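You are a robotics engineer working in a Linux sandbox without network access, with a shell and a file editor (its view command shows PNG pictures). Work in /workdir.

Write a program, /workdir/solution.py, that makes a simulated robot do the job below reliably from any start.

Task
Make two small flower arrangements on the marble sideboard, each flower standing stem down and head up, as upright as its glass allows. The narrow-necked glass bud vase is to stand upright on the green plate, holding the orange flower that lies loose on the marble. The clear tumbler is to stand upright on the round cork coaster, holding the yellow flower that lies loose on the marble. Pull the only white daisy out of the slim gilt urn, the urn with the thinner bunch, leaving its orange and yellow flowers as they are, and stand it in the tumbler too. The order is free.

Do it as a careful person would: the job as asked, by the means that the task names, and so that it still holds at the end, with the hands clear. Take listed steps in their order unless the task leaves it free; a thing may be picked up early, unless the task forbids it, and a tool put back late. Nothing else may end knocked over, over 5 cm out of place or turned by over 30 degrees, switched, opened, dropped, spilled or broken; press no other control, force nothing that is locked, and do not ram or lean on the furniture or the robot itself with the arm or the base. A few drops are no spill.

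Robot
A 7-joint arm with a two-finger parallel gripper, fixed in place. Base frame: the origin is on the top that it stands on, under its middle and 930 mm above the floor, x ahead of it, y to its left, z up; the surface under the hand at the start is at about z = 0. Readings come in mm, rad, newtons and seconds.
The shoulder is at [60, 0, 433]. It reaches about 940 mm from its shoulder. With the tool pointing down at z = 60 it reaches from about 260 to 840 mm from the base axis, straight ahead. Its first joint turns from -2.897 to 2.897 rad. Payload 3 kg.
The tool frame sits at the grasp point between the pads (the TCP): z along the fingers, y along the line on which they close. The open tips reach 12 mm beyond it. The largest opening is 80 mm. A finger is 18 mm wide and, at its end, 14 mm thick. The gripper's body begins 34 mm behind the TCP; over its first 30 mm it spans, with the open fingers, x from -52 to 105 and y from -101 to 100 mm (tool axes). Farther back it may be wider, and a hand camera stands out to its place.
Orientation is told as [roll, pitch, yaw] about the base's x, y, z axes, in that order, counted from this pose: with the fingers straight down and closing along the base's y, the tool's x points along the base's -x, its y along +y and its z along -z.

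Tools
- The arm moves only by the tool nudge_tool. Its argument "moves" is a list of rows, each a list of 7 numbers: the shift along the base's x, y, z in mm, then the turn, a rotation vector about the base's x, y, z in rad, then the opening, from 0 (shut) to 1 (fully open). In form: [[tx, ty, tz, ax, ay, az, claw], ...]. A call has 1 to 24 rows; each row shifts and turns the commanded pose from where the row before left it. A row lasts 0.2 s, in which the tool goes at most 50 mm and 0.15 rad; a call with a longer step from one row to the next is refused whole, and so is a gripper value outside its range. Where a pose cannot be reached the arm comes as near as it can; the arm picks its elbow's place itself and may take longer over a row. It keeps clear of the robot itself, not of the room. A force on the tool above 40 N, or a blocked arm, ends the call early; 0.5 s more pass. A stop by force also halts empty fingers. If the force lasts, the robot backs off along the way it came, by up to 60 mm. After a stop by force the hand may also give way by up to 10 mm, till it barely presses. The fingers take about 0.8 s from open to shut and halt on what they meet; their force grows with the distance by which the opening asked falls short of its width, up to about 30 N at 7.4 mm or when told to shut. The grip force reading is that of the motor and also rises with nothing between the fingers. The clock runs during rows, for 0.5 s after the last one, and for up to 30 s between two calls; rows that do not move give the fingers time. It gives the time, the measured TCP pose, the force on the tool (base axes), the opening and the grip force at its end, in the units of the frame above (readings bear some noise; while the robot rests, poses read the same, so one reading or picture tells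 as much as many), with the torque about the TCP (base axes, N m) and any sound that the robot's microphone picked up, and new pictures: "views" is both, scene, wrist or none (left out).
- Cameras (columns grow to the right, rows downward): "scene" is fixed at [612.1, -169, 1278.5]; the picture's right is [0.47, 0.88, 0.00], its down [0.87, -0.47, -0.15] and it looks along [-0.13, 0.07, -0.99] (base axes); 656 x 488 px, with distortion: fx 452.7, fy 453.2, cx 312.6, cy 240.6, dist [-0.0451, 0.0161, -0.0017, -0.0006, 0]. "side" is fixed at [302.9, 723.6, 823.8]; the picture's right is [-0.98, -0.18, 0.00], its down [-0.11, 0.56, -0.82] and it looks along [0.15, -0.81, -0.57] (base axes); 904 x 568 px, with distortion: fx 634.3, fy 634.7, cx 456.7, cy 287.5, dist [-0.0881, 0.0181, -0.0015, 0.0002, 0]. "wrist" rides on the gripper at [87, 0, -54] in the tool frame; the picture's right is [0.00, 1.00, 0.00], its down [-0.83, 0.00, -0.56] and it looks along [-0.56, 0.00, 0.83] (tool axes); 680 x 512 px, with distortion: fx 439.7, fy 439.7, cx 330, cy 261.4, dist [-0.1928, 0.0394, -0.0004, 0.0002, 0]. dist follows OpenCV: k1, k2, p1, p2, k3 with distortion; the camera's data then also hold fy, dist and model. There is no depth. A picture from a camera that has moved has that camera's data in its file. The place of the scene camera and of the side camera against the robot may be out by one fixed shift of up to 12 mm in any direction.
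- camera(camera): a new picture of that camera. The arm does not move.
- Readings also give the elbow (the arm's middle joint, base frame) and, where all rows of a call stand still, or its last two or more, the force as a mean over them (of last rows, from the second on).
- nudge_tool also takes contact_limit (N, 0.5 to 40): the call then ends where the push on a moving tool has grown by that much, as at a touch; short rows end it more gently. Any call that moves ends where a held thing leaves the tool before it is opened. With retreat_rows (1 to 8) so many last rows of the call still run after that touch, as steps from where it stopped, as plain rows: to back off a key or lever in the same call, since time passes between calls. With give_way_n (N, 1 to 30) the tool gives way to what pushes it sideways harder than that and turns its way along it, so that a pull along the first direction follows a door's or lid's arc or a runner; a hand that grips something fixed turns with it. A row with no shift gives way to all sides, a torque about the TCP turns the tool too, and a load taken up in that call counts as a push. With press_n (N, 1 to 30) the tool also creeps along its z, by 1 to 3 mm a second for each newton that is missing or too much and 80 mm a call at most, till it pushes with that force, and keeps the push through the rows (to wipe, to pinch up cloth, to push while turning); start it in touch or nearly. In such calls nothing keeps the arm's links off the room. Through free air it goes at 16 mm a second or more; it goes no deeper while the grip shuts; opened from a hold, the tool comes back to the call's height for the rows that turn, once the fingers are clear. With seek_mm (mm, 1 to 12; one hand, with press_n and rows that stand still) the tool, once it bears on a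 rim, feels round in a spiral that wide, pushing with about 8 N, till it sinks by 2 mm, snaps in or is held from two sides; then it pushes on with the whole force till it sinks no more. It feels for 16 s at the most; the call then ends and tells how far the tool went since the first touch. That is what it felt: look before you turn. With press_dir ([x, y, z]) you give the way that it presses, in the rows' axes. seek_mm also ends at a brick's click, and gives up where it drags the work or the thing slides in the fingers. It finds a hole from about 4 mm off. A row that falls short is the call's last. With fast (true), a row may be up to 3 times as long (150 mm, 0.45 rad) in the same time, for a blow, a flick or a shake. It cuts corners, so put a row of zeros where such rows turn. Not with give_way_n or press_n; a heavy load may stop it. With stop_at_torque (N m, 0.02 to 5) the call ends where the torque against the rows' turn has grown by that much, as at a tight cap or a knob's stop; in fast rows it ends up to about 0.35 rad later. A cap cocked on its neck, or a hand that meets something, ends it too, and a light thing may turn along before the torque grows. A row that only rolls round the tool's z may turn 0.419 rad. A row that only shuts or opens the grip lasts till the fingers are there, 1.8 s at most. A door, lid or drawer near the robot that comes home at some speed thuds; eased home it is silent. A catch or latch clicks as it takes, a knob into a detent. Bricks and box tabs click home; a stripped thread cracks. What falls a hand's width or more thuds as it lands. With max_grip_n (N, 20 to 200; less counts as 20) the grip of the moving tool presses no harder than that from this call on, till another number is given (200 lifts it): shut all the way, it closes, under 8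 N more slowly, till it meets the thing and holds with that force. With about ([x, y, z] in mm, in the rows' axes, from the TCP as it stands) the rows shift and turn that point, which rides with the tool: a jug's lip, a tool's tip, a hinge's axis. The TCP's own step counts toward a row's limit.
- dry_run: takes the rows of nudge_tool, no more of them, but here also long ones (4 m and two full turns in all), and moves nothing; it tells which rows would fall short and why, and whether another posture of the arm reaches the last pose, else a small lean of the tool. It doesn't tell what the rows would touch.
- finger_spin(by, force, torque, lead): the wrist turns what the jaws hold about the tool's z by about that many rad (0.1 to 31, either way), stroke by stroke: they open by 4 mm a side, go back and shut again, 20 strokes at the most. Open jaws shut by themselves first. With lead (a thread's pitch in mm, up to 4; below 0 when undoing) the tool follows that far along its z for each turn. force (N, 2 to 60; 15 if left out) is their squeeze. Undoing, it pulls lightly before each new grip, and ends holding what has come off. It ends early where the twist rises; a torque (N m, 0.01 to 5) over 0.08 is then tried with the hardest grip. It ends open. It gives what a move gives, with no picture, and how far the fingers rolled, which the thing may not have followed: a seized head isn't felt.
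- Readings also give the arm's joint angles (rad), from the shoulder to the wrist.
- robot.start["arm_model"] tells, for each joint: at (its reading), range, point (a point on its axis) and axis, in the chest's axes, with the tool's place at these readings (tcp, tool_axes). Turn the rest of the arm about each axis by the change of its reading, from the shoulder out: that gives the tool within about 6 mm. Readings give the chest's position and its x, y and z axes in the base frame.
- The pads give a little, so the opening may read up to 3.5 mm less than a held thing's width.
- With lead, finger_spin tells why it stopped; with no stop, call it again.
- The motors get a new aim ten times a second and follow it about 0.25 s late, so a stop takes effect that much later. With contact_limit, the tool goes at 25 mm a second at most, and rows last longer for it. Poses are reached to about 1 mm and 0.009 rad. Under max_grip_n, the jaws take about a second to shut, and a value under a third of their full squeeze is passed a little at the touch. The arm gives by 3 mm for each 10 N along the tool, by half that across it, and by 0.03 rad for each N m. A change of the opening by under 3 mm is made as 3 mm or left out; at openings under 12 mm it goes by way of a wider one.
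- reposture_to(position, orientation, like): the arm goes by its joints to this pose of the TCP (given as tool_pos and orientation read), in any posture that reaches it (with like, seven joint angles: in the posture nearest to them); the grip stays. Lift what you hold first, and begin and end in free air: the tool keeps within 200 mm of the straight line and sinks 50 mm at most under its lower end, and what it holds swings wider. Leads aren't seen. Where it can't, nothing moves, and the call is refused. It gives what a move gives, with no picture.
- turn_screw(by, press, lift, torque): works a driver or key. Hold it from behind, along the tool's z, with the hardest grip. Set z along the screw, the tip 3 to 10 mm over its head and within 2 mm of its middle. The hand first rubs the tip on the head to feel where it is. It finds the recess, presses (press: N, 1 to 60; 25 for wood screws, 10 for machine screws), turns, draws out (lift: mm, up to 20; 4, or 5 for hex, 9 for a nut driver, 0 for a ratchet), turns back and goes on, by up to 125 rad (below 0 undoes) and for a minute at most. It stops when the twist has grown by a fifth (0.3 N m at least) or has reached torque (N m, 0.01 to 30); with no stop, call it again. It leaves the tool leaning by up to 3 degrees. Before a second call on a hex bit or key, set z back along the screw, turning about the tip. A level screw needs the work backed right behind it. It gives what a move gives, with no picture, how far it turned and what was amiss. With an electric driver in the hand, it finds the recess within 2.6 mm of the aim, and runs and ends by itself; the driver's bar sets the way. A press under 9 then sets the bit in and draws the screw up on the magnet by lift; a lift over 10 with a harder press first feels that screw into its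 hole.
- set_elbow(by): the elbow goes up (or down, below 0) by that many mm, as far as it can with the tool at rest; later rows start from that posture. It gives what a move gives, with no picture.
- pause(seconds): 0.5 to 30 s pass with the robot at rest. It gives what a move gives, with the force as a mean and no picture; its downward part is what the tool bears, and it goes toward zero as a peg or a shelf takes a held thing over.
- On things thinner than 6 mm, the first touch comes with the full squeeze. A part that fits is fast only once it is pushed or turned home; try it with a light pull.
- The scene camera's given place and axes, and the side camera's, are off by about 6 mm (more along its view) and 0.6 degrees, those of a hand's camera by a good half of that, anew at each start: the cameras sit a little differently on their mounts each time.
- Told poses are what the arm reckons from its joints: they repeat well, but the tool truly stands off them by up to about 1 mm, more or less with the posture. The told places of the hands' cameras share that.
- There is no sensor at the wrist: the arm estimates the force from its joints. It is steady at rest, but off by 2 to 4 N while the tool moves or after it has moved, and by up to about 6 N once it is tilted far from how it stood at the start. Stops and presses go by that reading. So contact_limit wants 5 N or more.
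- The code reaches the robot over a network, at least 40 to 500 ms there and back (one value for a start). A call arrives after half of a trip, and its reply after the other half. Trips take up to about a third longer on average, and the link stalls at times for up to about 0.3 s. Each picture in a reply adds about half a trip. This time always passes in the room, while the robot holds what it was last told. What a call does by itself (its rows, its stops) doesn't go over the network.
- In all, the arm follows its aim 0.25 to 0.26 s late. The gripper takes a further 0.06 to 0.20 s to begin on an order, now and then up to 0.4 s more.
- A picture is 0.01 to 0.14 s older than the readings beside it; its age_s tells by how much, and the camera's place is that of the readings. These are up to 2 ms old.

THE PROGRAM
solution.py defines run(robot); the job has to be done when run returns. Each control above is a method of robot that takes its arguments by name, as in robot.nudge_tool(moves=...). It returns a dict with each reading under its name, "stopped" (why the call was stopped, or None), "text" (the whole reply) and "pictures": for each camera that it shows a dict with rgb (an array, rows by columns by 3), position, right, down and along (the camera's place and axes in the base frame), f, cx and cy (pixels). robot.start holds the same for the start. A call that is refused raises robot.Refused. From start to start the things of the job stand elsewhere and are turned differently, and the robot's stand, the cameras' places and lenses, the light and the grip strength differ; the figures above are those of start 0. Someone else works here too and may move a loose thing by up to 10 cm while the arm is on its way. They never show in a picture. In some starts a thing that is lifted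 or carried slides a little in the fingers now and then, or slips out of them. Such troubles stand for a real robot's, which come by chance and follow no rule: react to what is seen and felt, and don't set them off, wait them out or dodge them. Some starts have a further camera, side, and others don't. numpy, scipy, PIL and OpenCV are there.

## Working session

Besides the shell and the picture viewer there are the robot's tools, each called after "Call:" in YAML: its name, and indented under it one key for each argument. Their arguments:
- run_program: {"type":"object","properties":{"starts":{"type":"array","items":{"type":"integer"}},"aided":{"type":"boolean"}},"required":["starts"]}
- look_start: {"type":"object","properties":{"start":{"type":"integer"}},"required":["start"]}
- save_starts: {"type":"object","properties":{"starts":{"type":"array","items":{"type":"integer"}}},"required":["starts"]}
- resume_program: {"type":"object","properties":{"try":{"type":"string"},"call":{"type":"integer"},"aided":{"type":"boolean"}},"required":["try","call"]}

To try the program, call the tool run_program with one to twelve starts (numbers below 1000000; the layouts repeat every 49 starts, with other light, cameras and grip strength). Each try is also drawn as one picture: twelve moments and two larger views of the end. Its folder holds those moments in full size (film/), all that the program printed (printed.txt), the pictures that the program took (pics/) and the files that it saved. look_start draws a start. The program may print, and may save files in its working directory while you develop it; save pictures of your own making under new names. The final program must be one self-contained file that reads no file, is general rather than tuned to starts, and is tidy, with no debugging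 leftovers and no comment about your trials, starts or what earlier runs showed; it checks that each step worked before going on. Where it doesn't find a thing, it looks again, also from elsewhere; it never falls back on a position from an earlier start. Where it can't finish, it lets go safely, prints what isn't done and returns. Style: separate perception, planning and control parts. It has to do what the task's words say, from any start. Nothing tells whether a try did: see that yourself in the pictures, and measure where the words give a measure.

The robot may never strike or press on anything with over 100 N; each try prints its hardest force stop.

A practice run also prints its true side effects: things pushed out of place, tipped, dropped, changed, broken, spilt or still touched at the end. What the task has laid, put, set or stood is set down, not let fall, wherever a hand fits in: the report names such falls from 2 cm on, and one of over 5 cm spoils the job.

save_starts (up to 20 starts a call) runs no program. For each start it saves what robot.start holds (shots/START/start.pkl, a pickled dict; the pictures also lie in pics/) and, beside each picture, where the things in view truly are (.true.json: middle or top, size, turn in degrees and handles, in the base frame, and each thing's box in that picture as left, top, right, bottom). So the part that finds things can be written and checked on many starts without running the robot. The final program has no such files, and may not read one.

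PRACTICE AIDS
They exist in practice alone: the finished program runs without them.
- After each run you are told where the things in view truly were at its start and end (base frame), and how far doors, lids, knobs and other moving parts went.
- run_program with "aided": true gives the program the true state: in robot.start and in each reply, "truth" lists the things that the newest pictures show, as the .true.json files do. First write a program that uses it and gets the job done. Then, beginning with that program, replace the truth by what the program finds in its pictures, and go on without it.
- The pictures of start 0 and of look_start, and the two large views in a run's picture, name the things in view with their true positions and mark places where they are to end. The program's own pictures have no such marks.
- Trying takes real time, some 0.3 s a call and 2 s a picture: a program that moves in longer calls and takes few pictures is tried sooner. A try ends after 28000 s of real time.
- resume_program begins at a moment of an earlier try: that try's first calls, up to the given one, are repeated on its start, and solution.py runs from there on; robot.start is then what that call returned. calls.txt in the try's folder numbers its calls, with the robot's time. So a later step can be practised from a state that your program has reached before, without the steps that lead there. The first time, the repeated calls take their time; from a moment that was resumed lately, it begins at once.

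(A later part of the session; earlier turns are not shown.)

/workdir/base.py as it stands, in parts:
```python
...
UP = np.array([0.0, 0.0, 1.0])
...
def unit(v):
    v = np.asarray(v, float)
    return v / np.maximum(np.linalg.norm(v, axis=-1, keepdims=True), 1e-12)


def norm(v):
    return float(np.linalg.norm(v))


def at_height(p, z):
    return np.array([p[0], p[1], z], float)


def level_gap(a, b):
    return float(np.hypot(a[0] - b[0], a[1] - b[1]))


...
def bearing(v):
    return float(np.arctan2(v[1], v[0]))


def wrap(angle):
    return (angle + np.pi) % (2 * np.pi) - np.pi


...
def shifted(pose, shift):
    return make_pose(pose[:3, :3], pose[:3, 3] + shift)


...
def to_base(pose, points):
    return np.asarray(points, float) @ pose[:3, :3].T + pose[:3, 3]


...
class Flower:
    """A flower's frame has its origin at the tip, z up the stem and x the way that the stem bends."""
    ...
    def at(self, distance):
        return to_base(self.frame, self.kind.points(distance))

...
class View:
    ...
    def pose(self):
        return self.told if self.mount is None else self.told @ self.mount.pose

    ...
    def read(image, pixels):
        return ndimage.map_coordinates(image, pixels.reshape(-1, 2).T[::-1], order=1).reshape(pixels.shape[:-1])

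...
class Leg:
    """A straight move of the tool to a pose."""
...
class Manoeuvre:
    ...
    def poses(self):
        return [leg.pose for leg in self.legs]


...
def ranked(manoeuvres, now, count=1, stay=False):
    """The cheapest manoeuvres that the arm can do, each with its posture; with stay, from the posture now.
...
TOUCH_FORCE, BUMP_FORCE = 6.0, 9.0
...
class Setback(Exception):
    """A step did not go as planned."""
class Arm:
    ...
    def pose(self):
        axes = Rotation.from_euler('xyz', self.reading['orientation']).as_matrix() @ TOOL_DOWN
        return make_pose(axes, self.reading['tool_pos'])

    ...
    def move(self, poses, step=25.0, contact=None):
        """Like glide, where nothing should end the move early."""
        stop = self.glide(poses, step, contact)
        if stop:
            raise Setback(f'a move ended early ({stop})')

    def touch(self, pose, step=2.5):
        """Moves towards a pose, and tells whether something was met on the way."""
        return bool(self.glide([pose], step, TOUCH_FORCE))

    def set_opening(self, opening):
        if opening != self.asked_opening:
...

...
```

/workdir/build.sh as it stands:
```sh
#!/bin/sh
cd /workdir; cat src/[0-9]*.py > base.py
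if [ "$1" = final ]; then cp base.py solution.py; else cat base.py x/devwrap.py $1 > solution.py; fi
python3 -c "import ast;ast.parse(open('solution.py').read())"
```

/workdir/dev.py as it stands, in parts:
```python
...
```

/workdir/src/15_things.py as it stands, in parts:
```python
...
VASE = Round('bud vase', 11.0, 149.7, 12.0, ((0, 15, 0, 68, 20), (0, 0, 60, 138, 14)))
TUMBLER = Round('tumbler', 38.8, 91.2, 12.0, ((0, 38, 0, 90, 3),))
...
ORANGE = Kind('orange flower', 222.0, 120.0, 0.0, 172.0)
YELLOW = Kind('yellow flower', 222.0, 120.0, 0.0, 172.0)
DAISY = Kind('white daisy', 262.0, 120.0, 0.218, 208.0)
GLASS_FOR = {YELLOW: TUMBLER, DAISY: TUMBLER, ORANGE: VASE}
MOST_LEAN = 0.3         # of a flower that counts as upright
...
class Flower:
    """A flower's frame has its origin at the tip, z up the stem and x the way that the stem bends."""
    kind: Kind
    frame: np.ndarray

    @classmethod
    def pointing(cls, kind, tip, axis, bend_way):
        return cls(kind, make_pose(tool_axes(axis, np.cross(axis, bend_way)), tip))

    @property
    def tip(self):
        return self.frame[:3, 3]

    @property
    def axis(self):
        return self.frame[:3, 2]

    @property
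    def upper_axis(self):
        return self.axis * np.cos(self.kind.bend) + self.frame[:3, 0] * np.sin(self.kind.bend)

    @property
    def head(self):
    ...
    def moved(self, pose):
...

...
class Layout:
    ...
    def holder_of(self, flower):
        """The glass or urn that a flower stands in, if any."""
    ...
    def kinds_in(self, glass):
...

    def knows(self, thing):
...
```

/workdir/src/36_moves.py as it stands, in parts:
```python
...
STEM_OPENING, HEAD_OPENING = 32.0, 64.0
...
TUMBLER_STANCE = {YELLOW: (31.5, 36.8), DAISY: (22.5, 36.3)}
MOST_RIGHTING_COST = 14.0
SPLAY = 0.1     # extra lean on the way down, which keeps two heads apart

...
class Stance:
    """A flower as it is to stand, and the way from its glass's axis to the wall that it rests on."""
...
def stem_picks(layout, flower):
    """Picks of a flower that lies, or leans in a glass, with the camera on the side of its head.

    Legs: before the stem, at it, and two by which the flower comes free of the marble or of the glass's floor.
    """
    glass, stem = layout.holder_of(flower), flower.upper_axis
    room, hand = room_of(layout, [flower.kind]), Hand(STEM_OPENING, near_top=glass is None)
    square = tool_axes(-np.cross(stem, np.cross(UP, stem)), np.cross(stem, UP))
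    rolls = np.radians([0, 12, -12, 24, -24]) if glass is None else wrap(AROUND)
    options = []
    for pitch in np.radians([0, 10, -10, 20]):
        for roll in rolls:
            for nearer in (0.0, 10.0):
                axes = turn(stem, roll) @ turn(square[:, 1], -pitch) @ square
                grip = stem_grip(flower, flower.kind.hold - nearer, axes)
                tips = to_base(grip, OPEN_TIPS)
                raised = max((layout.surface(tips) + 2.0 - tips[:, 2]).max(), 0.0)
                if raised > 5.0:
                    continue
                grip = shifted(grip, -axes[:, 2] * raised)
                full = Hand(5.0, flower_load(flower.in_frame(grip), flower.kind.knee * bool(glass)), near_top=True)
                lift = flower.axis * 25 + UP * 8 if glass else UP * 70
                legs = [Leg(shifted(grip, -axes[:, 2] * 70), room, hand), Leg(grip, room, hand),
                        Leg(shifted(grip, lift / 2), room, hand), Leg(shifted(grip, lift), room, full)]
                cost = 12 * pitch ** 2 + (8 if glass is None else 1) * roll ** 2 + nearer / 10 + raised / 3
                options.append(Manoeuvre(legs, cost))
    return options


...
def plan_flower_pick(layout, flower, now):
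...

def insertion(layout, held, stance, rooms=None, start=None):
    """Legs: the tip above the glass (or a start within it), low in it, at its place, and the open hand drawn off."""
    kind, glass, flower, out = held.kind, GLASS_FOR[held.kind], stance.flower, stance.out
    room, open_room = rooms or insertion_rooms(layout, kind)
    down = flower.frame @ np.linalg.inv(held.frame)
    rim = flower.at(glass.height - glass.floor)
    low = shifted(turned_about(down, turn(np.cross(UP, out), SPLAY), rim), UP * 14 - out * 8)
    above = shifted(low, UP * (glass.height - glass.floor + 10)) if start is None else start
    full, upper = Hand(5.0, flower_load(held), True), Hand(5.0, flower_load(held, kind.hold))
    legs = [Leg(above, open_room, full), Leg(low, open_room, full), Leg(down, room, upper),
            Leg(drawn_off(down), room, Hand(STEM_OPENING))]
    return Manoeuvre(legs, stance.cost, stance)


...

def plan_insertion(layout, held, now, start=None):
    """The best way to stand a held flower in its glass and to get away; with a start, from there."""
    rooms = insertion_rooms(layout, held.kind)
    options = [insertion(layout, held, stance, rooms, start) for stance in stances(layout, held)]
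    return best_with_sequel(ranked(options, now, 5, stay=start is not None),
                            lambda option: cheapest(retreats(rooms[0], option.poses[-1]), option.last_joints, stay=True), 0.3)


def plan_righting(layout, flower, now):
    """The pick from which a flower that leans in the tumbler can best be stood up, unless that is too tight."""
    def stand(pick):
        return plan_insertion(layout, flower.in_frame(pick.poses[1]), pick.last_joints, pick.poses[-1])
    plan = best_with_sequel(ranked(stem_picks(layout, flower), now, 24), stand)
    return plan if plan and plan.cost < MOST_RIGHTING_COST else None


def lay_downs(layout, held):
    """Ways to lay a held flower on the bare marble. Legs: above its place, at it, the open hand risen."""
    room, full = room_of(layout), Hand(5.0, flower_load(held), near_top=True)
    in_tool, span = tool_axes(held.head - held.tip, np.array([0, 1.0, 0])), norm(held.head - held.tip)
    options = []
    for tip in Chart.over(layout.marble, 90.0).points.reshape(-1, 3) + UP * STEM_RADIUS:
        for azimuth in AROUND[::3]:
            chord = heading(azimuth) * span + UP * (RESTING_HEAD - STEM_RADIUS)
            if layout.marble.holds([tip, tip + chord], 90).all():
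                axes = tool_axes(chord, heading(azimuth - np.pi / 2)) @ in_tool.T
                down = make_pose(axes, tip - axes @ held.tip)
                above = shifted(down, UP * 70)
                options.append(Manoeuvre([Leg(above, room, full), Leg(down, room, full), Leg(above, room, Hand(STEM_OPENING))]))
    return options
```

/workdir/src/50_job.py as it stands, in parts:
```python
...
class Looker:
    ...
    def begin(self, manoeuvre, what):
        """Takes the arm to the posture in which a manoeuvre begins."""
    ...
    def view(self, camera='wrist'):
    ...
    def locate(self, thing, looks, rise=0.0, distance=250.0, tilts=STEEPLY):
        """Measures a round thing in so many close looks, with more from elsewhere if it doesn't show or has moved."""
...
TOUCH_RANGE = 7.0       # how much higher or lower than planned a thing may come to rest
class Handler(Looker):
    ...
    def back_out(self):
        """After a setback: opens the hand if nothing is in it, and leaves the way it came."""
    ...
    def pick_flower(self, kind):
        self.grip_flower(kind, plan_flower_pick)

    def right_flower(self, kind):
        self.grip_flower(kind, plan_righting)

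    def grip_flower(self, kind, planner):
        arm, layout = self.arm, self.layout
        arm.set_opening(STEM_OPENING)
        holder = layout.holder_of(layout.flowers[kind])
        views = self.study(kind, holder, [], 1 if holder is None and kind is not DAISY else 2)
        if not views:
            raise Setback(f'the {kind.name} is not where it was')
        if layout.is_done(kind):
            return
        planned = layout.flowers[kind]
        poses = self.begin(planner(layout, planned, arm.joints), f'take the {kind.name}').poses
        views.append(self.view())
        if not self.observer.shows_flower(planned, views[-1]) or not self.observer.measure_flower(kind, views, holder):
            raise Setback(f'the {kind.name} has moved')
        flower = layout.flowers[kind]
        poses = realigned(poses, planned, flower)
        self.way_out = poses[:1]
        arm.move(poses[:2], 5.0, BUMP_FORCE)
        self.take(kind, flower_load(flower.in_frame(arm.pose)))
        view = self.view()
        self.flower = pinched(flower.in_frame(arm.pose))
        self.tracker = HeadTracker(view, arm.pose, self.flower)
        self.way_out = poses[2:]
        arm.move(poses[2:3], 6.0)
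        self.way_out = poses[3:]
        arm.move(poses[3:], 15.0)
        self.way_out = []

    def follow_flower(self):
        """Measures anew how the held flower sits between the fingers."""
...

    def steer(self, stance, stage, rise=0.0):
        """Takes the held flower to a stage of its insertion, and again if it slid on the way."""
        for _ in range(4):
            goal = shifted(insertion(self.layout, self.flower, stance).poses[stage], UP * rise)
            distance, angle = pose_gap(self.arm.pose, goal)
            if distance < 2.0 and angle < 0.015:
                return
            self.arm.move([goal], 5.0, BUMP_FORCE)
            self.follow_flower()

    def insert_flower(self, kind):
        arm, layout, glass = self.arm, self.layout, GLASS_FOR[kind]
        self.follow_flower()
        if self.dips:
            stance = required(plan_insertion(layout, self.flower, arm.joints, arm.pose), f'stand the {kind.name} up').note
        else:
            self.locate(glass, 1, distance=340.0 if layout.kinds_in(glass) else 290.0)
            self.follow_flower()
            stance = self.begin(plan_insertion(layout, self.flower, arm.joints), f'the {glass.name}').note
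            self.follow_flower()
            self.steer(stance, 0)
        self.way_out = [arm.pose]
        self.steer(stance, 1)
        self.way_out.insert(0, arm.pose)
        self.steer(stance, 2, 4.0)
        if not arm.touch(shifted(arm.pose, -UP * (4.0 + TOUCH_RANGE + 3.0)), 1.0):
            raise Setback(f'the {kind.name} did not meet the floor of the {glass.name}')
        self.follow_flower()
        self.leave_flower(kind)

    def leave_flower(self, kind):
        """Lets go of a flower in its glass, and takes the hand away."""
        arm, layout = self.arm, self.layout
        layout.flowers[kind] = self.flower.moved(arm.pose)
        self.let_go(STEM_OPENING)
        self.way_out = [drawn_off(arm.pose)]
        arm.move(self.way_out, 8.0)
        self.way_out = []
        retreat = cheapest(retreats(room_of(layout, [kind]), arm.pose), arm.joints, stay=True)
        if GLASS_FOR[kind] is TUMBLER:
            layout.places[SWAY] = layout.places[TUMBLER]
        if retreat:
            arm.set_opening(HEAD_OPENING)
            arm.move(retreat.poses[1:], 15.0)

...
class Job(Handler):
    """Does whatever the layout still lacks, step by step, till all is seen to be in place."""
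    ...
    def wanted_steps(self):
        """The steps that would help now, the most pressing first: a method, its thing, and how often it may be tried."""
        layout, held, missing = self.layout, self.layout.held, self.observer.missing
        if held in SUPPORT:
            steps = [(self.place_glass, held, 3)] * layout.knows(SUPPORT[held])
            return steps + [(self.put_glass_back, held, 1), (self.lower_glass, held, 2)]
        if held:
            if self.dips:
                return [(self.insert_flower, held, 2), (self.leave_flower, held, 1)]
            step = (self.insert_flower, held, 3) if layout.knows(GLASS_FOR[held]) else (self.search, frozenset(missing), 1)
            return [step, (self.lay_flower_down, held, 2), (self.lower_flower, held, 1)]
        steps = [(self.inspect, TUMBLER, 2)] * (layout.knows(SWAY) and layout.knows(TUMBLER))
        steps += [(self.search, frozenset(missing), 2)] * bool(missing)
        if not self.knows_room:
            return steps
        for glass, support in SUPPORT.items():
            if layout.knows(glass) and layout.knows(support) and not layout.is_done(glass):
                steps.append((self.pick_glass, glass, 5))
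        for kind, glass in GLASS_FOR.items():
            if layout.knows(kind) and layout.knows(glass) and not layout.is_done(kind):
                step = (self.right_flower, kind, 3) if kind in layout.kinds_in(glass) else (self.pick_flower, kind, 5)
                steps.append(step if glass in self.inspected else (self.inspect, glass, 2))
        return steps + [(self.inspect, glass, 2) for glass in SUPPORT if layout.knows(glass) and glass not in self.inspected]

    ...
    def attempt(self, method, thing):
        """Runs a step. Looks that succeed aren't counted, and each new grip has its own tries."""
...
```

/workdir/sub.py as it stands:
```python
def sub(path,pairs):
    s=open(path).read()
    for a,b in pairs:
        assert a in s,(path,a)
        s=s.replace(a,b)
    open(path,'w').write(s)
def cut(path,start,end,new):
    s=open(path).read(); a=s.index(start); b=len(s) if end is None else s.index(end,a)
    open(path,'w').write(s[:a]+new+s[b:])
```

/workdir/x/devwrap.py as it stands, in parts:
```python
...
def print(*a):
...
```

```bash
cd /workdir && cat src/10_geometry*; python -c "import mujoco" 2>&1 | tail -1
```

```text
# =============================================================================
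# Geometry (mm and rad, base frame; a pose is a 4 x 4 matrix)
# =============================================================================

UP = np.array([0.0, 0.0, 1.0])
TOOL_DOWN = np.diag([-1.0, 1.0, -1.0])


def unit(v):
    v = np.asarray(v, float)
    return v / np.maximum(np.linalg.norm(v, axis=-1, keepdims=True), 1e-12)


def norm(v):
    return float(np.linalg.norm(v))


def at_height(p, z):
    return np.array([p[0], p[1], z], float)


def level_gap(a, b):
    return float(np.hypot(a[0] - b[0], a[1] - b[1]))


def heading(angle):
    return np.array([np.cos(angle), np.sin(angle), 0.0])


def leaning(azimuth, tilt):
    """The downward direction, tilted towards an azimuth."""
    return heading(azimuth) * np.sin(tilt) - UP * np.cos(tilt)


def bearing(v):
    return float(np.arctan2(v[1], v[0]))


def wrap(angle):
    return (angle + np.pi) % (2 * np.pi) - np.pi


def angle_between(a, b):
    return float(np.arccos(np.clip(unit(a) @ unit(b), -1, 1)))


def turn(axis, angle):
    return Rotation.from_rotvec(unit(axis) * angle).as_matrix()


def turn_between(a, b):
    """The shortest turn that takes direction a to direction b."""
    return turn(np.cross(a, b), angle_between(a, b))


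def rotvec(matrix):
    return Rotation.from_matrix(matrix).as_rotvec()


def make_pose(axes, position):
    pose = np.eye(4)
    pose[:3, :3] = axes
    pose[:3, 3] = position
    return pose


def tool_axes(along, closing):
    """Tool axes with the fingers along one direction, closing as near as may be along another."""
    z = unit(along)
    y = unit(closing - (closing @ z) * z)
    return np.column_stack([np.cross(y, z), y, z])


def shifted(pose, shift):
    return make_pose(pose[:3, :3], pose[:3, 3] + shift)


def turned_about(pose, matrix, pivot):
    return make_pose(matrix @ pose[:3, :3], pivot + matrix @ (pose[:3, 3] - pivot))


def to_base(pose, points):
    return np.asarray(points, float) @ pose[:3, :3].T + pose[:3, 3]


def to_local(pose, points):
    return (np.asarray(points, float) - pose[:3, 3]) @ pose[:3, :3]


def blend(a, b, part):
    step = Rotation.from_rotvec(rotvec(b[:3, :3] @ a[:3, :3].T) * part).as_matrix()
    return make_pose(step @ a[:3, :3], a[:3, 3] + part * (b[:3, 3] - a[:3, 3]))


def pose_gap(a, b):
    return norm(b[:3, 3] - a[:3, 3]), norm(rotvec(b[:3, :3] @ a[:3, :3].T))


def poses_between(a, b, step_mm, step_rad):
    distance, angle = pose_gap(a, b)
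    count = max(1, int(np.ceil(max(distance / step_mm, angle / step_rad))))
    return [blend(a, b, (k + 1) / count) for k in range(count)]


def circle_points(centre, radius, count):
    angles = np.linspace(0, 2 * np.pi, count, endpoint=False)
    return centre + radius * np.column_stack([np.cos(angles), np.sin(angles), np.zeros(count)])


def ball_points(centre, radius):
    rings = [circle_points(UP * np.sin(rise), np.cos(rise), 16) for rise in np.linspace(-1.3, 1.3, 7)]
    return centre + radius * np.vstack(rings)
```

```bash
cd /workdir && cat > t8.py <<'E'
from ds import *
import glob
for r in sorted(glob.glob('runs/024_start*')):
    L=lg.read(r)
    for a,b in zip(L,L[1:]):
        if b['label'].endswith('follow_flower<insert_flower') and a['label'].endswith('follow_flower<steer') and abs(b['pose'][2,3]-a['pose'][2,3])<12 and b['held']!='orange flower':
            K={'yellow flower':B.YELLOW,'white daisy':B.DAISY}[b['held']]
            fa=B.Flower(K,a['pose']@b['flower']); fb=B.Flower(K,b['pose']@b['flower'])
            c=b['places']['tumbler']; out=B.unit(B.at_height(fb.at(79)-c,0)); side=np.cross(B.UP,out)
            M=np.array([out,side,B.UP])
            print(r[-6:],b['held'][:6],'tip',M@(fa.tip-c),M@(fb.tip-c),'rim',M@(fa.at(79)-c),M@(fb.at(79)-c))
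E
python t8.py
```

```text
start1 yellow tip [30.2 -0.5 16.3] [30.7  0.1  9.8] rim [35.8 -0.6 95.1] [36.1 -0.  88.6]
start1 white  tip [19.4 -0.1 15.7] [18.7 -0.2 12.1] rim [34.1  0.1 93.3] [33.6  0.  89.6]
start2 yellow tip [31.6 -0.5 16. ] [31.9  0.2 11.1] rim [36.9 -0.7 94.8] [37.2 -0.  89.9]
start2 white  tip [23.2  0.2 15.8] [23.5 -0.2 10.3] rim [36.5  0.3 93.7] [36.8 -0.  88.2]
start3 yellow tip [29.9  0.1 16. ] [29.9  0.2  9.8] rim [35.8 -0.1 94.7] [35.8  0.  88.5]
start3 white  tip [25.3 -0.4 16. ] [25.9  0.1  6.7] rim [38.2 -0.6 93.9] [38.6  0.  84.6]
start3 yellow tip [31.3  0.4 16.1] [31.7 -0.2 13.3] rim [36.9  0.6 94.9] [37.1 -0.  92.1]
start3 white  tip [23.9 -0.1 15.5] [24.  -0.2  6.7] rim [37.3  0.1 93.3] [37.5  0.  84.5]
start3 yellow tip [31.2  0.1 15.7] [32.   0.  11.1] rim [36.6  0.2 94.5] [37.4  0.  89.9]
start3 white  tip [ 8.8 -3.7 19.5] [ 8.7 -3.8  8. ] rim [27.1  0.1 96.2] [27.2 -0.  84.7]
start4 yellow tip [30.2 -0.1 16. ] [30.1 -0.5 10.6] rim [36.2  0.3 94.7] [36.  -0.  89.3]
start5 yellow tip [30.2 -0.9 16.5] [30.5 -0.7  9.2] rim [35.8 -0.3 95.3] [36.  0. 88.]
start5 white  tip [23.3  0.9 16. ] [23.7  0.8 10.3] rim [36.8  0.1 93.8] [37.1  0.  88.1]
start6 yellow tip [32.4 -0.1 16.1] [33.4 -0.2 11.1] rim [37.3  0.2 95. ] [38.2  0.  90. ]
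start6 white  tip [22.7  0.1 16.1] [23.9 -0.4 10. ] rim [36.3  0.7 93.9] [37.2 -0.  87.8]
```

```bash
cd /workdir && cp -r src src_024 && cat > e1.py <<'E'
from sub import *
sub('src/36_moves.py',[
("MOST_RIGHTING_COST = 14.0\n",""),
("Legs: before the stem, at it, and two by which the flower comes free of the marble or of the glass's floor.","Legs: before the stem, at it, and two by which the flower comes free of the marble or the glass."),
("""                lift = flower.axis * 25 + UP * 8 if glass else UP * 70
                legs = [Leg(shifted(grip, -axes[:, 2] * 70), room, hand), Leg(grip, room, hand),
                        Leg(shifted(grip, lift / 2), room, hand), Leg(shifted(grip, lift), room, full)]
""","""                loose = shifted(grip, flower.axis * 22 + UP * 6 if glass else UP * 35)
                free = shifted(loose, UP * (glass.height - glass.floor if glass else 35))
                legs = [Leg(shifted(grip, -axes[:, 2] * 70), room, hand), Leg(grip, room, hand),
                        Leg(loose, room, hand), Leg(free, room, full)]
"""),
("def insertion(layout, held, stance, rooms=None, start=None):\n    \"\"\"Legs: the tip above the glass (or a start within it),","def insertion(layout, held, stance, rooms=None):\n    \"\"\"Legs: the tip above the glass,"),
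("(glass.height - glass.floor + 10)) if start is None else start","(glass.height - glass.floor + 10))"),
("""def plan_insertion(layout, held, now, start=None):
    \"\"\"The best way to stand a held flower in its glass and to get away; with a start, from there.\"\"\"""","""def plan_insertion(layout, held, now):
    \"\"\"The best way to stand a held flower in its glass and to get away.\"\"\""""),
("insertion(layout, held, stance, rooms, start) for","insertion(layout, held, stance, rooms) for"),
("ranked(options, now, 5, stay=start is not None),","ranked(options, now, 5),"),
])
cut('src/36_moves.py',"def plan_righting","def lay_downs","")
sub('src/50_job.py',[
("""    @property
    def dips(self):
        \"\"\"Whether the tip of a held flower is in its glass.\"\"\"
        return self.layout.holder_of(self.flower.moved(self.arm.pose)) is GLASS_FOR[self.flower.kind]

""",""),
("""        self.grip_flower(kind, plan_flower_pick)

    def right_flower(self, kind):
        self.grip_flower(kind, plan_righting)

    def grip_flower(self, kind, planner):
""",""),
("self.begin(planner(layout, planned","self.begin(plan_flower_pick(layout, planned"),
("""            if self.dips:
                return [(self.insert_flower, held, 2), (self.leave_flower, held, 1)]
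""",""),
("""                step = (self.right_flower, kind, 3) if kind in layout.kinds_in(glass) else (self.pick_flower, kind, 5)
                steps.append(step if glass in self.inspected else (self.inspect, glass, 2))
""","""                steps.append((self.pick_flower, kind, 6) if glass in self.inspected else (self.inspect, glass, 2))
"""),
])
cut('src/50_job.py',"    def steer(","    def leave_flower",'''    def steer(self, stance, stage, shift=0.0, step=5.0):
        """Takes the held flower to a stage of its insertion, and again if it slid on the way or came short."""
        for _ in range(4):
            goal = shifted(insertion(self.layout, self.flower, stance).poses[stage], shift)
            stem = self.flower.at([0.0, self.flower.kind.hold])
            if np.abs(to_base(goal, stem) - to_base(self.arm.pose, stem)).max() < 0.4 * step:
                return
            self.arm.move([goal], step, BUMP_FORCE)
            self.follow_flower()

    def approach_glass(self, kind):
        """Brings the held flower above its glass, and tells how it is to stand there."""
        layout, glass = self.layout, GLASS_FOR[kind]
        self.follow_flower()
        self.locate(glass, 1, distance=340.0 if layout.kinds_in(glass) else 290.0)
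        self.follow_flower()
        stance = self.begin(plan_insertion(layout, self.flower, self.arm.joints), f'the {glass.name}').note
        self.follow_flower()
        self.steer(stance, 0)
        return stance

    def seat_flower(self, stance):
        """Lowers the held flower into its glass, eases it towards the wall, and stands its tip on the floor."""
        arm = self.arm
        self.way_out = [arm.pose]
        self.steer(stance, 1)
        self.way_out.insert(0, arm.pose)
        self.steer(stance, 2, UP * 4 - stance.out * 4, 4.0)
        self.steer(stance, 2, UP * 4, 1.0)
        if not arm.touch(shifted(arm.pose, -UP * (4.0 + TOUCH_RANGE + 3.0)), 1.0):
            raise Setback(f'the {self.layout.held.name} met no floor')
        self.follow_flower()

    def insert_flower(self, kind):
        self.seat_flower(self.approach_glass(kind))
        self.leave_flower(kind)

''')
sub('src/15_things.py',[("{YELLOW: TUMBLER, DAISY: TUMBLER, ORANGE: VASE}","{DAISY: TUMBLER, YELLOW: TUMBLER, ORANGE: VASE}")])
E
python e1.py; cat > x/seat.py <<'E'

_pr=print
def say(*a): _pr('#',*a)
def _state(j,stance,name='spare silk marigold',camera='wrist'):
    j.view(camera); th=_log[-1]['things']; tb=_true['tumbler']; out=stance.out; side=np.cross(UP,out)
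    t=[t for t in th if t['name']==name and 'centre' in t and level_gap(t['centre'],tb)<100 and t['centre'][2]>60]
    if not t: return 99,'-'
    t=t[0]; c=np.array(t['centre'])-tb
    return t['tilt'],f"{t['tilt']}({c@out:.0f},{c@side:.0f})"
MODE=['T1']
_stances=stances
def stances(layout,held):
    S=_stances(layout,held)
    if held.kind is not YELLOW: return S
    keep=[]
    for s in S:
        y=(s.flower.frame@np.linalg.inv(held.frame))[:3,1]@s.out
        if (abs(y)>0.95) if MODE[0]=='T2' else (abs(y)<0.1): keep.append(Stance(s.flower,s.out,0.0))
    return keep
def restance(layout,held,old):
    return min(stances(layout,held),key=lambda s:norm(s.out-old.out)+norm(s.flower.frame[:3,0]-old.flower.frame[:3,0]))
def slow_open(arm):
    rows=[]
    for w in np.arange(3.3,30,3.3): rows+=[[0.]*6+[w/80]]*2
    arm.reading=arm.robot.nudge_tool(moves=rows); arm.asked_opening=29.7
def run(robot):
    j=Job(robot); arm=j.arm
    try:
        j.attempt(j.search,None); j.attempt(j.pick_glass,TUMBLER); j.attempt(j.place_glass,TUMBLER)
        stance=None
        for mode,at_floor,at_rim in PARAMS:
            TUMBLER_STANCE[YELLOW]=(at_floor,at_rim)
            try:
                if j.layout.held and mode!=MODE[0]:
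                    arm.move([shifted(arm.pose,UP*100)],10.0); stance=None
                MODE[0]=mode
                for _ in range(2):
                    if not j.layout.held:
                        stance=None
                        if j.observer.missing: j.attempt(j.search,None)
                        j.attempt(j.inspect,TUMBLER)
                        j.layout.is_done=lambda t:False
                        if j.layout.knows(YELLOW): j.attempt(j.pick_flower,YELLOW)
                        del j.layout.is_done
                if not j.layout.held: say('no pick'); break
                stance=j.approach_glass(YELLOW) if stance is None else restance(j.layout,j.flower,stance)
                j.view('scene'); g0=_true['tumbler'].copy()
                j.seat_flower(stance); j.way_out=[]
                f=j.flower.moved(arm.pose); M=np.array([stance.out,np.cross(UP,stance.out)])
                s=[f'tip {M@(f.tip-g0)} rim {M@(f.at(79)-g0)} z {f.tip[2]-18:.1f} held',_state(j,stance)[1]]
                if mode=='T2': slow_open(arm)
                arm.set_opening(STEM_OPENING); s.append(_state(j,stance)[1]); robot.pause(seconds=5); tilt,txt=_state(j,stance); 
                j.view('scene'); s+=[txt,f"glass {M@(_true['tumbler']-g0)}"]
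                say(mode,at_floor,at_rim,'az %.0f fing %.0f'%(np.degrees(bearing(stance.out)),np.degrees(wrap(bearing(arm.pose[:3,2])-bearing(stance.out)))),*s)
                if tilt<9:
                    arm.set_opening(0.0); j.follow_flower(); arm.move([shifted(arm.pose,UP*10-stance.out*6)],3.0)
                else:
                    j.leave_flower(YELLOW)
            except Setback as s:
                say('setback',s); j.back_out(); stance=None
    except Exception: say(traceback.format_exc())
    finally: pickle.dump(_log,open('log.pkl','wb'))
PARAMS=[('T1',29.5,33.5),('T1',28.5,32),('T1',27,33),('T1',29,31),('T1',27,31),('T2',28.5,33),('T2',27,32),('T2',28,30),('T2',26,30),('T2',24,31),('T2',24,28),('T1',26,30)]
E
./build.sh x/seat.py
```

```text
(no output)
```

Call:
run_program:
  starts: [1,2,3,5,6,7]
  aided: true

```text
start 1: the program ran to its end; ended at 525 s after 316 calls; force stops 0; side effects: none; picture: runs/025_start1/film.png
truly, at the start (base frame, mm): spare silk marigold middle [480.0, -16.0, 13.0], turned 180.0 degrees; bud vase top [487.0, -188.0, 12.0], turned 88.0 degrees; bud vase middle [487.0, -188.0, 75.0], turned 88.0 degrees; side plate top [712.0, -17.0, 6.0], turned 103.0 degrees; tumbler middle [902.0, -102.0, 46.0], turned -102.0 degrees; coaster top [691.0, -234.0, 6.0], turned 20.0 degrees; silk daisy middle [238.0, -235.0, 319.0], turned -180.0 degrees; tumbler top [902.0, -102.0, 12.0], turned -102.0 degrees; spare silk marigold middle [360.0, -16.0, 13.0], turned 180.0 degrees; silk marigold middle [323.0, -192.0, 289.0], turned -180.0 degrees; silk marigold middle [250.0, -178.0, 278.0], turned 180.0 degrees; silk marigold middle [343.0, -226.0, 288.0], turned 180.0 degrees; silk marigold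 middle [276.0, -180.0, 251.0], turned 180.0 degrees; silk marigold middle [350.0, -216.0, 251.0], turned 180.0 degrees; silk marigold middle [223.0, -184.0, 252.0], turned 179.0 degrees; silk marigold middle [353.0, -293.0, 282.0], turned -180.0 degrees
truly, at the end (base frame, mm): spare silk marigold middle [480.0, -16.0, 13.0], turned 180.0 degrees; bud vase top [487.0, -188.0, 12.0], turned 88.0 degrees; bud vase middle [487.0, -188.0, 75.0], turned 88.0 degrees; side plate top [712.0, -17.0, 6.0], turned 103.0 degrees; tumbler middle [699.0, -238.0, 52.0], turned -158.0 degrees; coaster top [691.0, -236.0, 6.0], turned 20.0 degrees; silk daisy middle [238.0, -235.0, 319.0], turned -180.0 degrees; tumbler top [699.0, -238.0, 18.0], turned -158.0 degrees; spare silk marigold middle [1792.0, 15.0, 13.0], turned 124.0 degrees; coaster middle [691.0, -236.0, 3.0], turned 20.0 degrees; silk daisy middle [1012.0, -145.0, 253.0], turned -180.0 degrees; silk marigold middle [1015.0, -216.0, 254.0], turned 180.0 degrees; silk marigold middle [1008.0, -109.0, 275.0], turned -180.0 degrees; silk marigold middle [1022.0, -187.0, 292.0], turned 180.0 degrees; side plate middle [712.0, -17.0, 10.0], turned 103.0 degrees; silk marigold middle [1019.0, -88.0, 251.0], turned -180.0 degrees
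truly, parts that move: silver drawer slides from 0 (shut) to 400 (open) mm: 0 at the start, 0 to 0 on the way, 0 at the end; silver drawer ring turns from 0 (shut) to 120 (open) degrees: 0 at the start, 0 to 0 on the way, 0 at the end; drawer key turns from 0 (shut) to 90 (open) degrees: -0 at the start, -0 to -0 on the way, -0 at the end

start 2: the program ran to its end; ended at 53 s after 27 calls; force stops 0; side effects: none; picture: runs/025_start2/film.png
truly, at the start (base frame, mm): spare silk marigold middle [364.0, -315.0, 13.0], turned 135.0 degrees; bud vase top [245.0, -445.0, 12.0], turned 155.0 degrees; bud vase middle [245.0, -445.0, 75.0], turned 155.0 degrees; side plate top [588.0, -462.0, 6.0], turned 44.0 degrees; tumbler middle [509.0, -668.0, 46.0], turned -55.0 degrees; coaster top [366.0, -622.0, 6.0], turned 179.0 degrees; silk daisy middle [38.0, -299.0, 319.0], turned 135.0 degrees; tumbler top [509.0, -668.0, 12.0], turned -55.0 degrees; spare silk marigold middle [279.0, -230.0, 13.0], turned 135.0 degrees
truly, at the end (base frame, mm): spare silk marigold middle [364.0, -315.0, 13.0], turned 135.0 degrees; bud vase top [245.0, -445.0, 12.0], turned 155.0 degrees; bud vase middle [245.0, -445.0, 75.0], turned 155.0 degrees; side plate top [588.0, -462.0, 6.0], turned 44.0 degrees; tumbler middle [433.0, -724.0, 46.0], turned -53.0 degrees; coaster top [366.0, -622.0, 6.0], turned 179.0 degrees; silk daisy middle [38.0, -299.0, 319.0], turned 135.0 degrees; tumbler top [433.0, -724.0, 12.0], turned -53.0 degrees; spare silk marigold middle [279.0, -230.0, 13.0], turned 135.0 degrees; coaster middle [366.0, -622.0, 3.0], turned 179.0 degrees; silk daisy middle [649.0, -782.0, 253.0], turned 135.0 degrees; silk marigold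 middle [600.0, -835.0, 254.0], turned 135.0 degrees; side plate middle [588.0, -462.0, 10.0], turned 44.0 degrees; silk marigold middle [694.0, -747.0, 251.0], turned 135.0 degrees; silk marigold middle [672.0, -754.0, 275.0], turned 135.0 degrees; silver drawer middle [513.0, -547.0, -116.0], slid to 0.0 (shut 0.0, open 400.0)
truly, parts that move: silver drawer slides from 0 (shut) to 400 (open) mm: 0 at the start, 0 to 0 on the way, 0 at the end

start 3: the program ran to its end; ended at 217 s after 121 calls; force stops 0; side effects: none; picture: runs/025_start3/film.png
truly, at the start (base frame, mm): spare silk marigold middle [380.0, -16.0, 13.0], turned 180.0 degrees; bud vase middle [331.0, -206.0, 75.0], turned 82.0 degrees; side plate top [704.0, 35.0, 6.0], turned -15.0 degrees; tumbler middle [846.0, -238.0, 46.0], turned 128.0 degrees; coaster top [474.0, -234.0, 6.0], turned -150.0 degrees; silk daisy middle [138.0, -235.0, 319.0], turned -180.0 degrees; tumbler top [846.0, -238.0, 12.0], turned 128.0 degrees; spare silk marigold middle [260.0, -16.0, 13.0], turned 180.0 degrees; silk marigold middle [243.0, -226.0, 288.0], turned 180.0 degrees; silk marigold middle [223.0, -192.0, 289.0], turned -180.0 degrees; silk marigold middle [253.0, -293.0, 282.0], turned -180.0 degrees; silk marigold middle [250.0, -216.0, 251.0], turned 180.0 degrees; silk marigold middle [253.0, -261.0, 251.0], turned -180.0 degrees; silk marigold middle [150.0, -178.0, 278.0], turned 180.0 degrees; silk marigold middle [231.0, -332.0, 285.0], turned 180.0 degrees; silk marigold middle [176.0, -180.0, 251.0], turned 180.0 degrees
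truly, at the end (base frame, mm): spare silk marigold middle [371.0, -16.0, 13.0], turned 176.0 degrees; bud vase middle [331.0, -206.0, 75.0], turned 82.0 degrees; side plate top [704.0, 35.0, 6.0], turned -15.0 degrees; tumbler middle [474.0, -236.0, 52.0], turned 48.0 degrees; coaster top [474.0, -234.0, 6.0], turned -150.0 degrees; silk daisy middle [138.0, -235.0, 319.0], turned -180.0 degrees; tumbler top [474.0, -236.0, 18.0], turned 48.0 degrees; spare silk marigold middle [439.0, 8.0, 14.0], turned -82.0 degrees; silk marigold middle [250.0, -216.0, 251.0], turned 180.0 degrees; silk marigold middle [223.0, -192.0, 289.0], turned -180.0 degrees; side plate middle [704.0, 35.0, 10.0], turned -15.0 degrees; silk marigold middle [243.0, -226.0, 288.0], turned 180.0 degrees; silk marigold middle [176.0, -180.0, 251.0], turned 180.0 degrees; silk marigold middle [253.0, -261.0, 251.0], turned -180.0 degrees; coaster middle [474.0, -234.0, 3.0], turned -150.0 degrees; silver drawer ring middle [365.0, 148.0, -97.0], turned to 0.0 degrees (shut 0.0, open 120.0)
truly, parts that move: silver drawer slides from 0 (shut) to 400 (open) mm: 0 at the start, 0 to 0 on the way, 0 at the end; drawer key turns from 0 (shut) to 90 (open) degrees: -0 at the start, -0 to -0 on the way, -0 at the end; silver drawer ring turns from 0 (shut) to 120 (open) degrees: 0 at the start, 0 to 0 on the way, 0 at the end

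start 5: the program ran to its end; ended at 41 s after 20 calls; force stops 0; side effects: none; picture: runs/025_start5/film.png
truly, at the start (base frame, mm): spare silk marigold middle [328.0, -351.0, 13.0], turned 135.0 degrees; bud vase top [182.0, -450.0, 12.0], turned 45.0 degrees; bud vase middle [182.0, -450.0, 75.0], turned 45.0 degrees; side plate top [508.0, -469.0, 6.0], turned -180.0 degrees; tumbler middle [473.0, -733.0, 46.0], turned -154.0 degrees; coaster top [281.0, -595.0, 6.0], turned 95.0 degrees; silk daisy middle [3.0, -335.0, 319.0], turned 135.0 degrees; tumbler top [473.0, -733.0, 12.0], turned -154.0 degrees; spare silk marigold middle [243.0, -266.0, 13.0], turned 135.0 degrees; silk marigold middle [83.0, -402.0, 288.0], turned 135.0 degrees; silk marigold middle [43.0, -456.0, 282.0], turned 135.0 degrees; silk marigold middle [92.0, -364.0, 289.0], turned 135.0 degrees; silk marigold middle [-1.0, -469.0, 285.0], turned 135.0 degrees; silk marigold middle [65.0, -434.0, 251.0], turned 135.0 degrees; silk marigold middle [95.0, -401.0, 251.0], turned 135.0 degrees; silk marigold middle [51.0, -303.0, 278.0], turned 135.0 degrees
truly, at the end (base frame, mm): spare silk marigold middle [328.0, -351.0, 13.0], turned 135.0 degrees; bud vase top [182.0, -450.0, 12.0], turned 45.0 degrees; bud vase middle [182.0, -450.0, 75.0], turned 45.0 degrees; side plate top [508.0, -469.0, 6.0], turned -180.0 degrees; tumbler middle [501.0, -677.0, 46.0], turned -155.0 degrees; coaster top [281.0, -595.0, 6.0], turned 95.0 degrees; silk daisy middle [3.0, -335.0, 319.0], turned 135.0 degrees; tumbler top [501.0, -677.0, 12.0], turned -155.0 degrees; spare silk marigold middle [243.0, -266.0, 13.0], turned 135.0 degrees; silk daisy middle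 [614.0, -818.0, 253.0], turned 135.0 degrees; silk marigold middle [565.0, -870.0, 254.0], turned 135.0 degrees; coaster middle [281.0, -595.0, 3.0], turned 95.0 degrees; silk marigold middle [659.0, -783.0, 251.0], turned 135.0 degrees; silk marigold middle [636.0, -790.0, 275.0], turned 135.0 degrees; silk marigold middle [591.0, -855.0, 292.0], turned 135.0 degrees; silk marigold middle [563.0, -917.0, 253.0], turned 135.0 degrees

start 6: the program ran to its end; ended at 1103 s after 597 calls; force stops 0; side effects: spare flower was dropped, not set down; picture: runs/025_start6/film.png
truly, at the start (base frame, mm): spare silk marigold middle [480.0, 34.0, 13.0], turned 180.0 degrees; bud vase top [587.0, 76.0, 12.0], turned -27.0 degrees; bud vase middle [587.0, 76.0, 75.0], turned -27.0 degrees; side plate top [817.0, 95.0, 6.0], turned 100.0 degrees; tumbler middle [777.0, -186.0, 46.0], turned 105.0 degrees; coaster top [658.0, -102.0, 6.0], turned -99.0 degrees; silk daisy middle [238.0, -185.0, 319.0], turned -180.0 degrees; tumbler top [777.0, -186.0, 12.0], turned 105.0 degrees; spare silk marigold middle [360.0, 34.0, 13.0], turned 180.0 degrees; silk marigold middle [323.0, -142.0, 289.0], turned -180.0 degrees; silk marigold middle [343.0, -176.0, 288.0], turned 180.0 degrees; silk marigold middle [250.0, -128.0, 278.0], turned 180.0 degrees; silk marigold middle [353.0, -242.0, 282.0], turned -180.0 degrees; silk marigold middle [350.0, -166.0, 251.0], turned 180.0 degrees; silk marigold middle [276.0, -129.0, 251.0], turned -180.0 degrees; silk marigold middle [353.0, -211.0, 251.0], turned -180.0 degrees
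truly, at the end (base frame, mm): spare silk marigold middle [480.0, 34.0, 13.0], turned 180.0 degrees; bud vase top [587.0, 76.0, 12.0], turned -27.0 degrees; bud vase middle [587.0, 76.0, 75.0], turned -27.0 degrees; side plate top [817.0, 95.0, 6.0], turned 100.0 degrees; tumbler middle [620.0, -88.0, 52.0], turned 98.0 degrees; coaster top [654.0, -101.0, 6.0], turned -99.0 degrees; silk daisy middle [238.0, -185.0, 319.0], turned -180.0 degrees; tumbler top [620.0, -88.0, 18.0], turned 98.0 degrees; spare silk marigold middle [651.0, -116.0, 109.0], turned -138.0 degrees; silk marigold middle [323.0, -142.0, 289.0], turned -180.0 degrees; silk marigold middle [350.0, -166.0, 251.0], turned 180.0 degrees; silk marigold middle [343.0, -176.0, 288.0], turned 180.0 degrees; silk marigold middle [276.0, -129.0, 251.0], turned -180.0 degrees; silk marigold middle [353.0, -211.0, 251.0], turned -180.0 degrees; silk marigold middle [250.0, -128.0, 278.0], turned 180.0 degrees; silk marigold middle [353.0, -242.0, 282.0], turned -180.0 degrees
truly, parts that move: silver drawer slides from 0 (shut) to 400 (open) mm: 0 at the start, 0 to 0 on the way, 0 at the end; drawer key turns from 0 (shut) to 90 (open) degrees: -0 at the start, -0 to -0 on the way, -0 at the end; silver drawer ring turns from 0 (shut) to 120 (open) degrees: 0 at the start, 0 to 0 on the way, 0 at the end

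start 7: the program ran to its end; ended at 313 s after 182 calls; force stops 0; side effects: spare flower is still touched; picture: runs/025_start7/film.png
truly, at the start (base frame, mm): spare silk marigold middle [328.0, -351.0, 13.0], turned 135.0 degrees; bud vase top [176.0, -457.0, 12.0], turned 62.0 degrees; bud vase middle [176.0, -457.0, 75.0], turned 62.0 degrees; side plate top [603.0, -508.0, 6.0], turned -127.0 degrees; tumbler middle [503.0, -714.0, 46.0], turned 149.0 degrees; coaster top [331.0, -618.0, 6.0], turned -98.0 degrees; silk daisy middle [3.0, -335.0, 319.0], turned 135.0 degrees; tumbler top [503.0, -714.0, 12.0], turned 149.0 degrees; spare silk marigold middle [243.0, -266.0, 13.0], turned 135.0 degrees; silk marigold middle [92.0, -364.0, 289.0], turned 135.0 degrees; silk marigold middle [83.0, -402.0, 288.0], turned 135.0 degrees; silk marigold middle [51.0, -303.0, 278.0], turned 135.0 degrees; silk marigold middle [43.0, -456.0, 282.0], turned 135.0 degrees; silk marigold middle [95.0, -401.0, 251.0], turned 135.0 degrees; silk marigold middle [69.0, -322.0, 251.0], turned 135.0 degrees; silk marigold middle [65.0, -434.0, 251.0], turned 135.0 degrees
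truly, at the end (base frame, mm): spare silk marigold middle [328.0, -351.0, 13.0], turned 135.0 degrees; bud vase top [176.0, -457.0, 12.0], turned 62.0 degrees; bud vase middle [176.0, -457.0, 75.0], turned 62.0 degrees; side plate top [603.0, -508.0, 6.0], turned -127.0 degrees; tumbler middle [333.0, -609.0, 52.0], turned 172.0 degrees; coaster top [332.0, -617.0, 6.0], turned -98.0 degrees; silk daisy middle [3.0, -335.0, 319.0], turned 135.0 degrees; tumbler top [333.0, -609.0, 18.0], turned 172.0 degrees; spare silk marigold middle [409.0, -557.0, 324.0], turned 44.0 degrees; silk marigold middle [636.0, -790.0, 275.0], turned 135.0 degrees; silk daisy middle [614.0, -818.0, 253.0], turned 135.0 degrees; silk marigold middle [591.0, -855.0, 292.0], turned 135.0 degrees; silk marigold middle [659.0, -783.0, 251.0], turned 135.0 degrees; silk marigold middle [565.0, -870.0, 254.0], turned 135.0 degrees; silk marigold middle [657.0, -810.0, 307.0], turned 135.0 degrees; silk marigold middle [689.0, -788.0, 282.0], turned 135.0 degrees
truly, parts that move: silver drawer slides from 0 (shut) to 400 (open) mm: 0 at the start, 0 to 0 on the way, 0 at the end; drawer key turns from 0 (shut) to 90 (open) degrees: -0 at the start, -0 to -0 on the way, -0 at the end; silver drawer ring turns from 0 (shut) to 120 (open) degrees: 0 at the start, 0 to 0 on the way, 0 at the end; candle drawer ring turns from 0 (shut) to 120 (open) degrees: 0 at the start, 0 to 0 on the way, 0 at the end
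```

```bash
cd /workdir; for s in 1 3 6 7 2 5; do echo == $s; grep -A8 "^# Trace" runs/025_start$s/dev.txt | tail -5 | cut -c1-150; grep "^#\|^Setback" runs/025_start$s/dev.txt | cut -c1-190; done
```

```text
== 1
# T1 29.5 33.5 az -105 fing -0 tip [28.8  1.3] rim [33.   1.1] z -2.5 held 3(36,0) 4(37,1) 4(37,1) glass [-0.3  1. ]
# T1 28.5 32 az -105 fing 0 tip [28.7 -0.4] rim [32.3 -0.4] z -1.7 held 1(34,1) 3(36,0) 3(36,0) glass [ 4.4 -0.9]
# setback the yellow flower has slipped
# setback a move ended early (the held thing left the tool; the commanded pose is now the measured one)
# T1 27 31 az -105 fing -0 tip [25.2 -0.6] rim [30.  -0.4] z -2.7 held 7(27,-0) 39(41,-0) 39(41,-0) glass [0. 0.]
# T2 28.5 33 az 15 fing -90 tip [28.3 -0.2] rim [33.6 -0.1] z -0.7 held 4(36,-2) 21(35,10) 21(35,10) glass [ 1.  -0.3]
Setback: not seen in the tumbler: yellow flower.
Setback: not found: yellow flower.
# no pick
== 3
# T1 29.5 33.5 az 90 fing 180 tip [29.  -0.1] rim [33.3 -0.2] z -2.2 held 4(35,-1) 28(38,-7) 28(38,-7) glass [0. 0.]
Setback: not seen in the tumbler: yellow flower.
Setback: no way was found to take the yellow flower.
# no pick
== 6
# T1 29.5 33.5 az 150 fing 180 tip [29.   1.2] rim [33.4  0.7] z -1.6 held 3(35,2) 5(38,1) 5(38,1) glass [0.9 0.5]
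# T1 28.5 32 az 150 fing -180 tip [27.   0.3] rim [31.   0.1] z -2.2 held 2(26,1) 39(-40,8) 39(-40,8) glass [16.6 -0.8]
# T1 27 33 az -105 fing 0 tip [26.9 -0.7] rim [33.  -0.2] z -0.4 held 5(37,-0) 6(38,-0) 6(38,-0) glass [0. 0.]
# T1 29 31 az -105 fing 0 tip [28.4 -0.1] rim [30.5  0.2] z -0.0 held 1(32,0) 4(37,-2) 4(37,-2) glass [5.1 0.3]
# setback the yellow flower has slipped
# T1 27 31 az 150 fing -180 tip [28.9 -1. ] rim [32.3 -0.8] z -1.4 held 4(21,0) 39(-38,14) 39(-38,14) glass [15.8 -1.3]
# setback a move ended early (the held thing left the tool; the commanded pose is now the measured one)
# T2 27 32 az 0 fing -91 tip [26.2  1.4] rim [31.5  1.3] z 0.4 held 4(34,-2) 6(37,1) 6(37,1) glass [0. 0.]
# T2 28 30 az 0 fing -90 tip [28.7  1.4] rim [30.3  1.1] z -1.7 held 3(31,7) 42(16,-42) 42(16,-42) glass [0. 0.]
# T2 26 30 az -135 fing 90 tip [25.2  0.1] rim [29.5 -0. ] z -6.4 held 4(33,0) 42(33,32) 42(33,32) glass [0. 0.]
# T2 24 31 az -135 fing 90 tip [22.8 -0.1] rim [30.4  0.2] z -3.3 held 8(35,-1) 46(33,36) 46(33,36) glass [0. 0.]
Setback: the yellow flower has moved.
# setback the yellow flower met no floor
# T1 26 30 az -45 fing -0 tip [28.7  2.7] rim [33.6  3.1] z -4.5 held 13(29,2) 39(42,2) 39(42,2) glass [0. 0.]
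== 7
  File "solution.py", line 2258, in approach_glass
    self.locate(glass, 1, distance=340.0 if layout.kinds_in(glass) else 290.0)
    ~~~~~~~~~~~^^^^^^^^^^^^^^^^^^^^^^^^^^^^^^^^^^^^^^^^^^^^^^^^^^^^^^^^^^^^^^^
  File "solution.py", line 2069, in locate
    place, contents = layout.places[thing], layout.kinds_in(thing)
# T1 29.5 33.5 az 75 fing 180 tip [29.1  1.1] rim [33.4  0.8] z -1.8 held 3(35,2) 4(36,1) 4(36,1) glass [ 0.3 -1. ]
# T1 28.5 32 az 75 fing 180 tip [29.   1.5] rim [32.2  1.3] z -2.2 held 1(33,1) 4(36,0) 4(36,0) glass [2.9 0.8]
# T1 27 33 az 75 fing 180 tip [23.   1.8] rim [29.3  1.1] z -4.1 held 4(32,1) 25(31,-11) 25(31,-11) glass [ 7.3 -0.1]
Setback: not seen in the tumbler: yellow flower.
# setback the tumbler is not where it was
# Traceback (most recent call last):
== 2
  File "solution.py", line 2433, in _attempt
    _att(self,method,thing)
    ~~~~^^^^^^^^^^^^^^^^^^^
  File "solution.py", line 2357, in attempt
    method(thing)
Setback: the tumbler has moved.
# Traceback (most recent call last):
== 5
  File "solution.py", line 2433, in _attempt
    _att(self,method,thing)
    ~~~~^^^^^^^^^^^^^^^^^^^
  File "solution.py", line 2357, in attempt
    method(thing)
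Setback: the tumbler has moved.
# Traceback (most recent call last):
```

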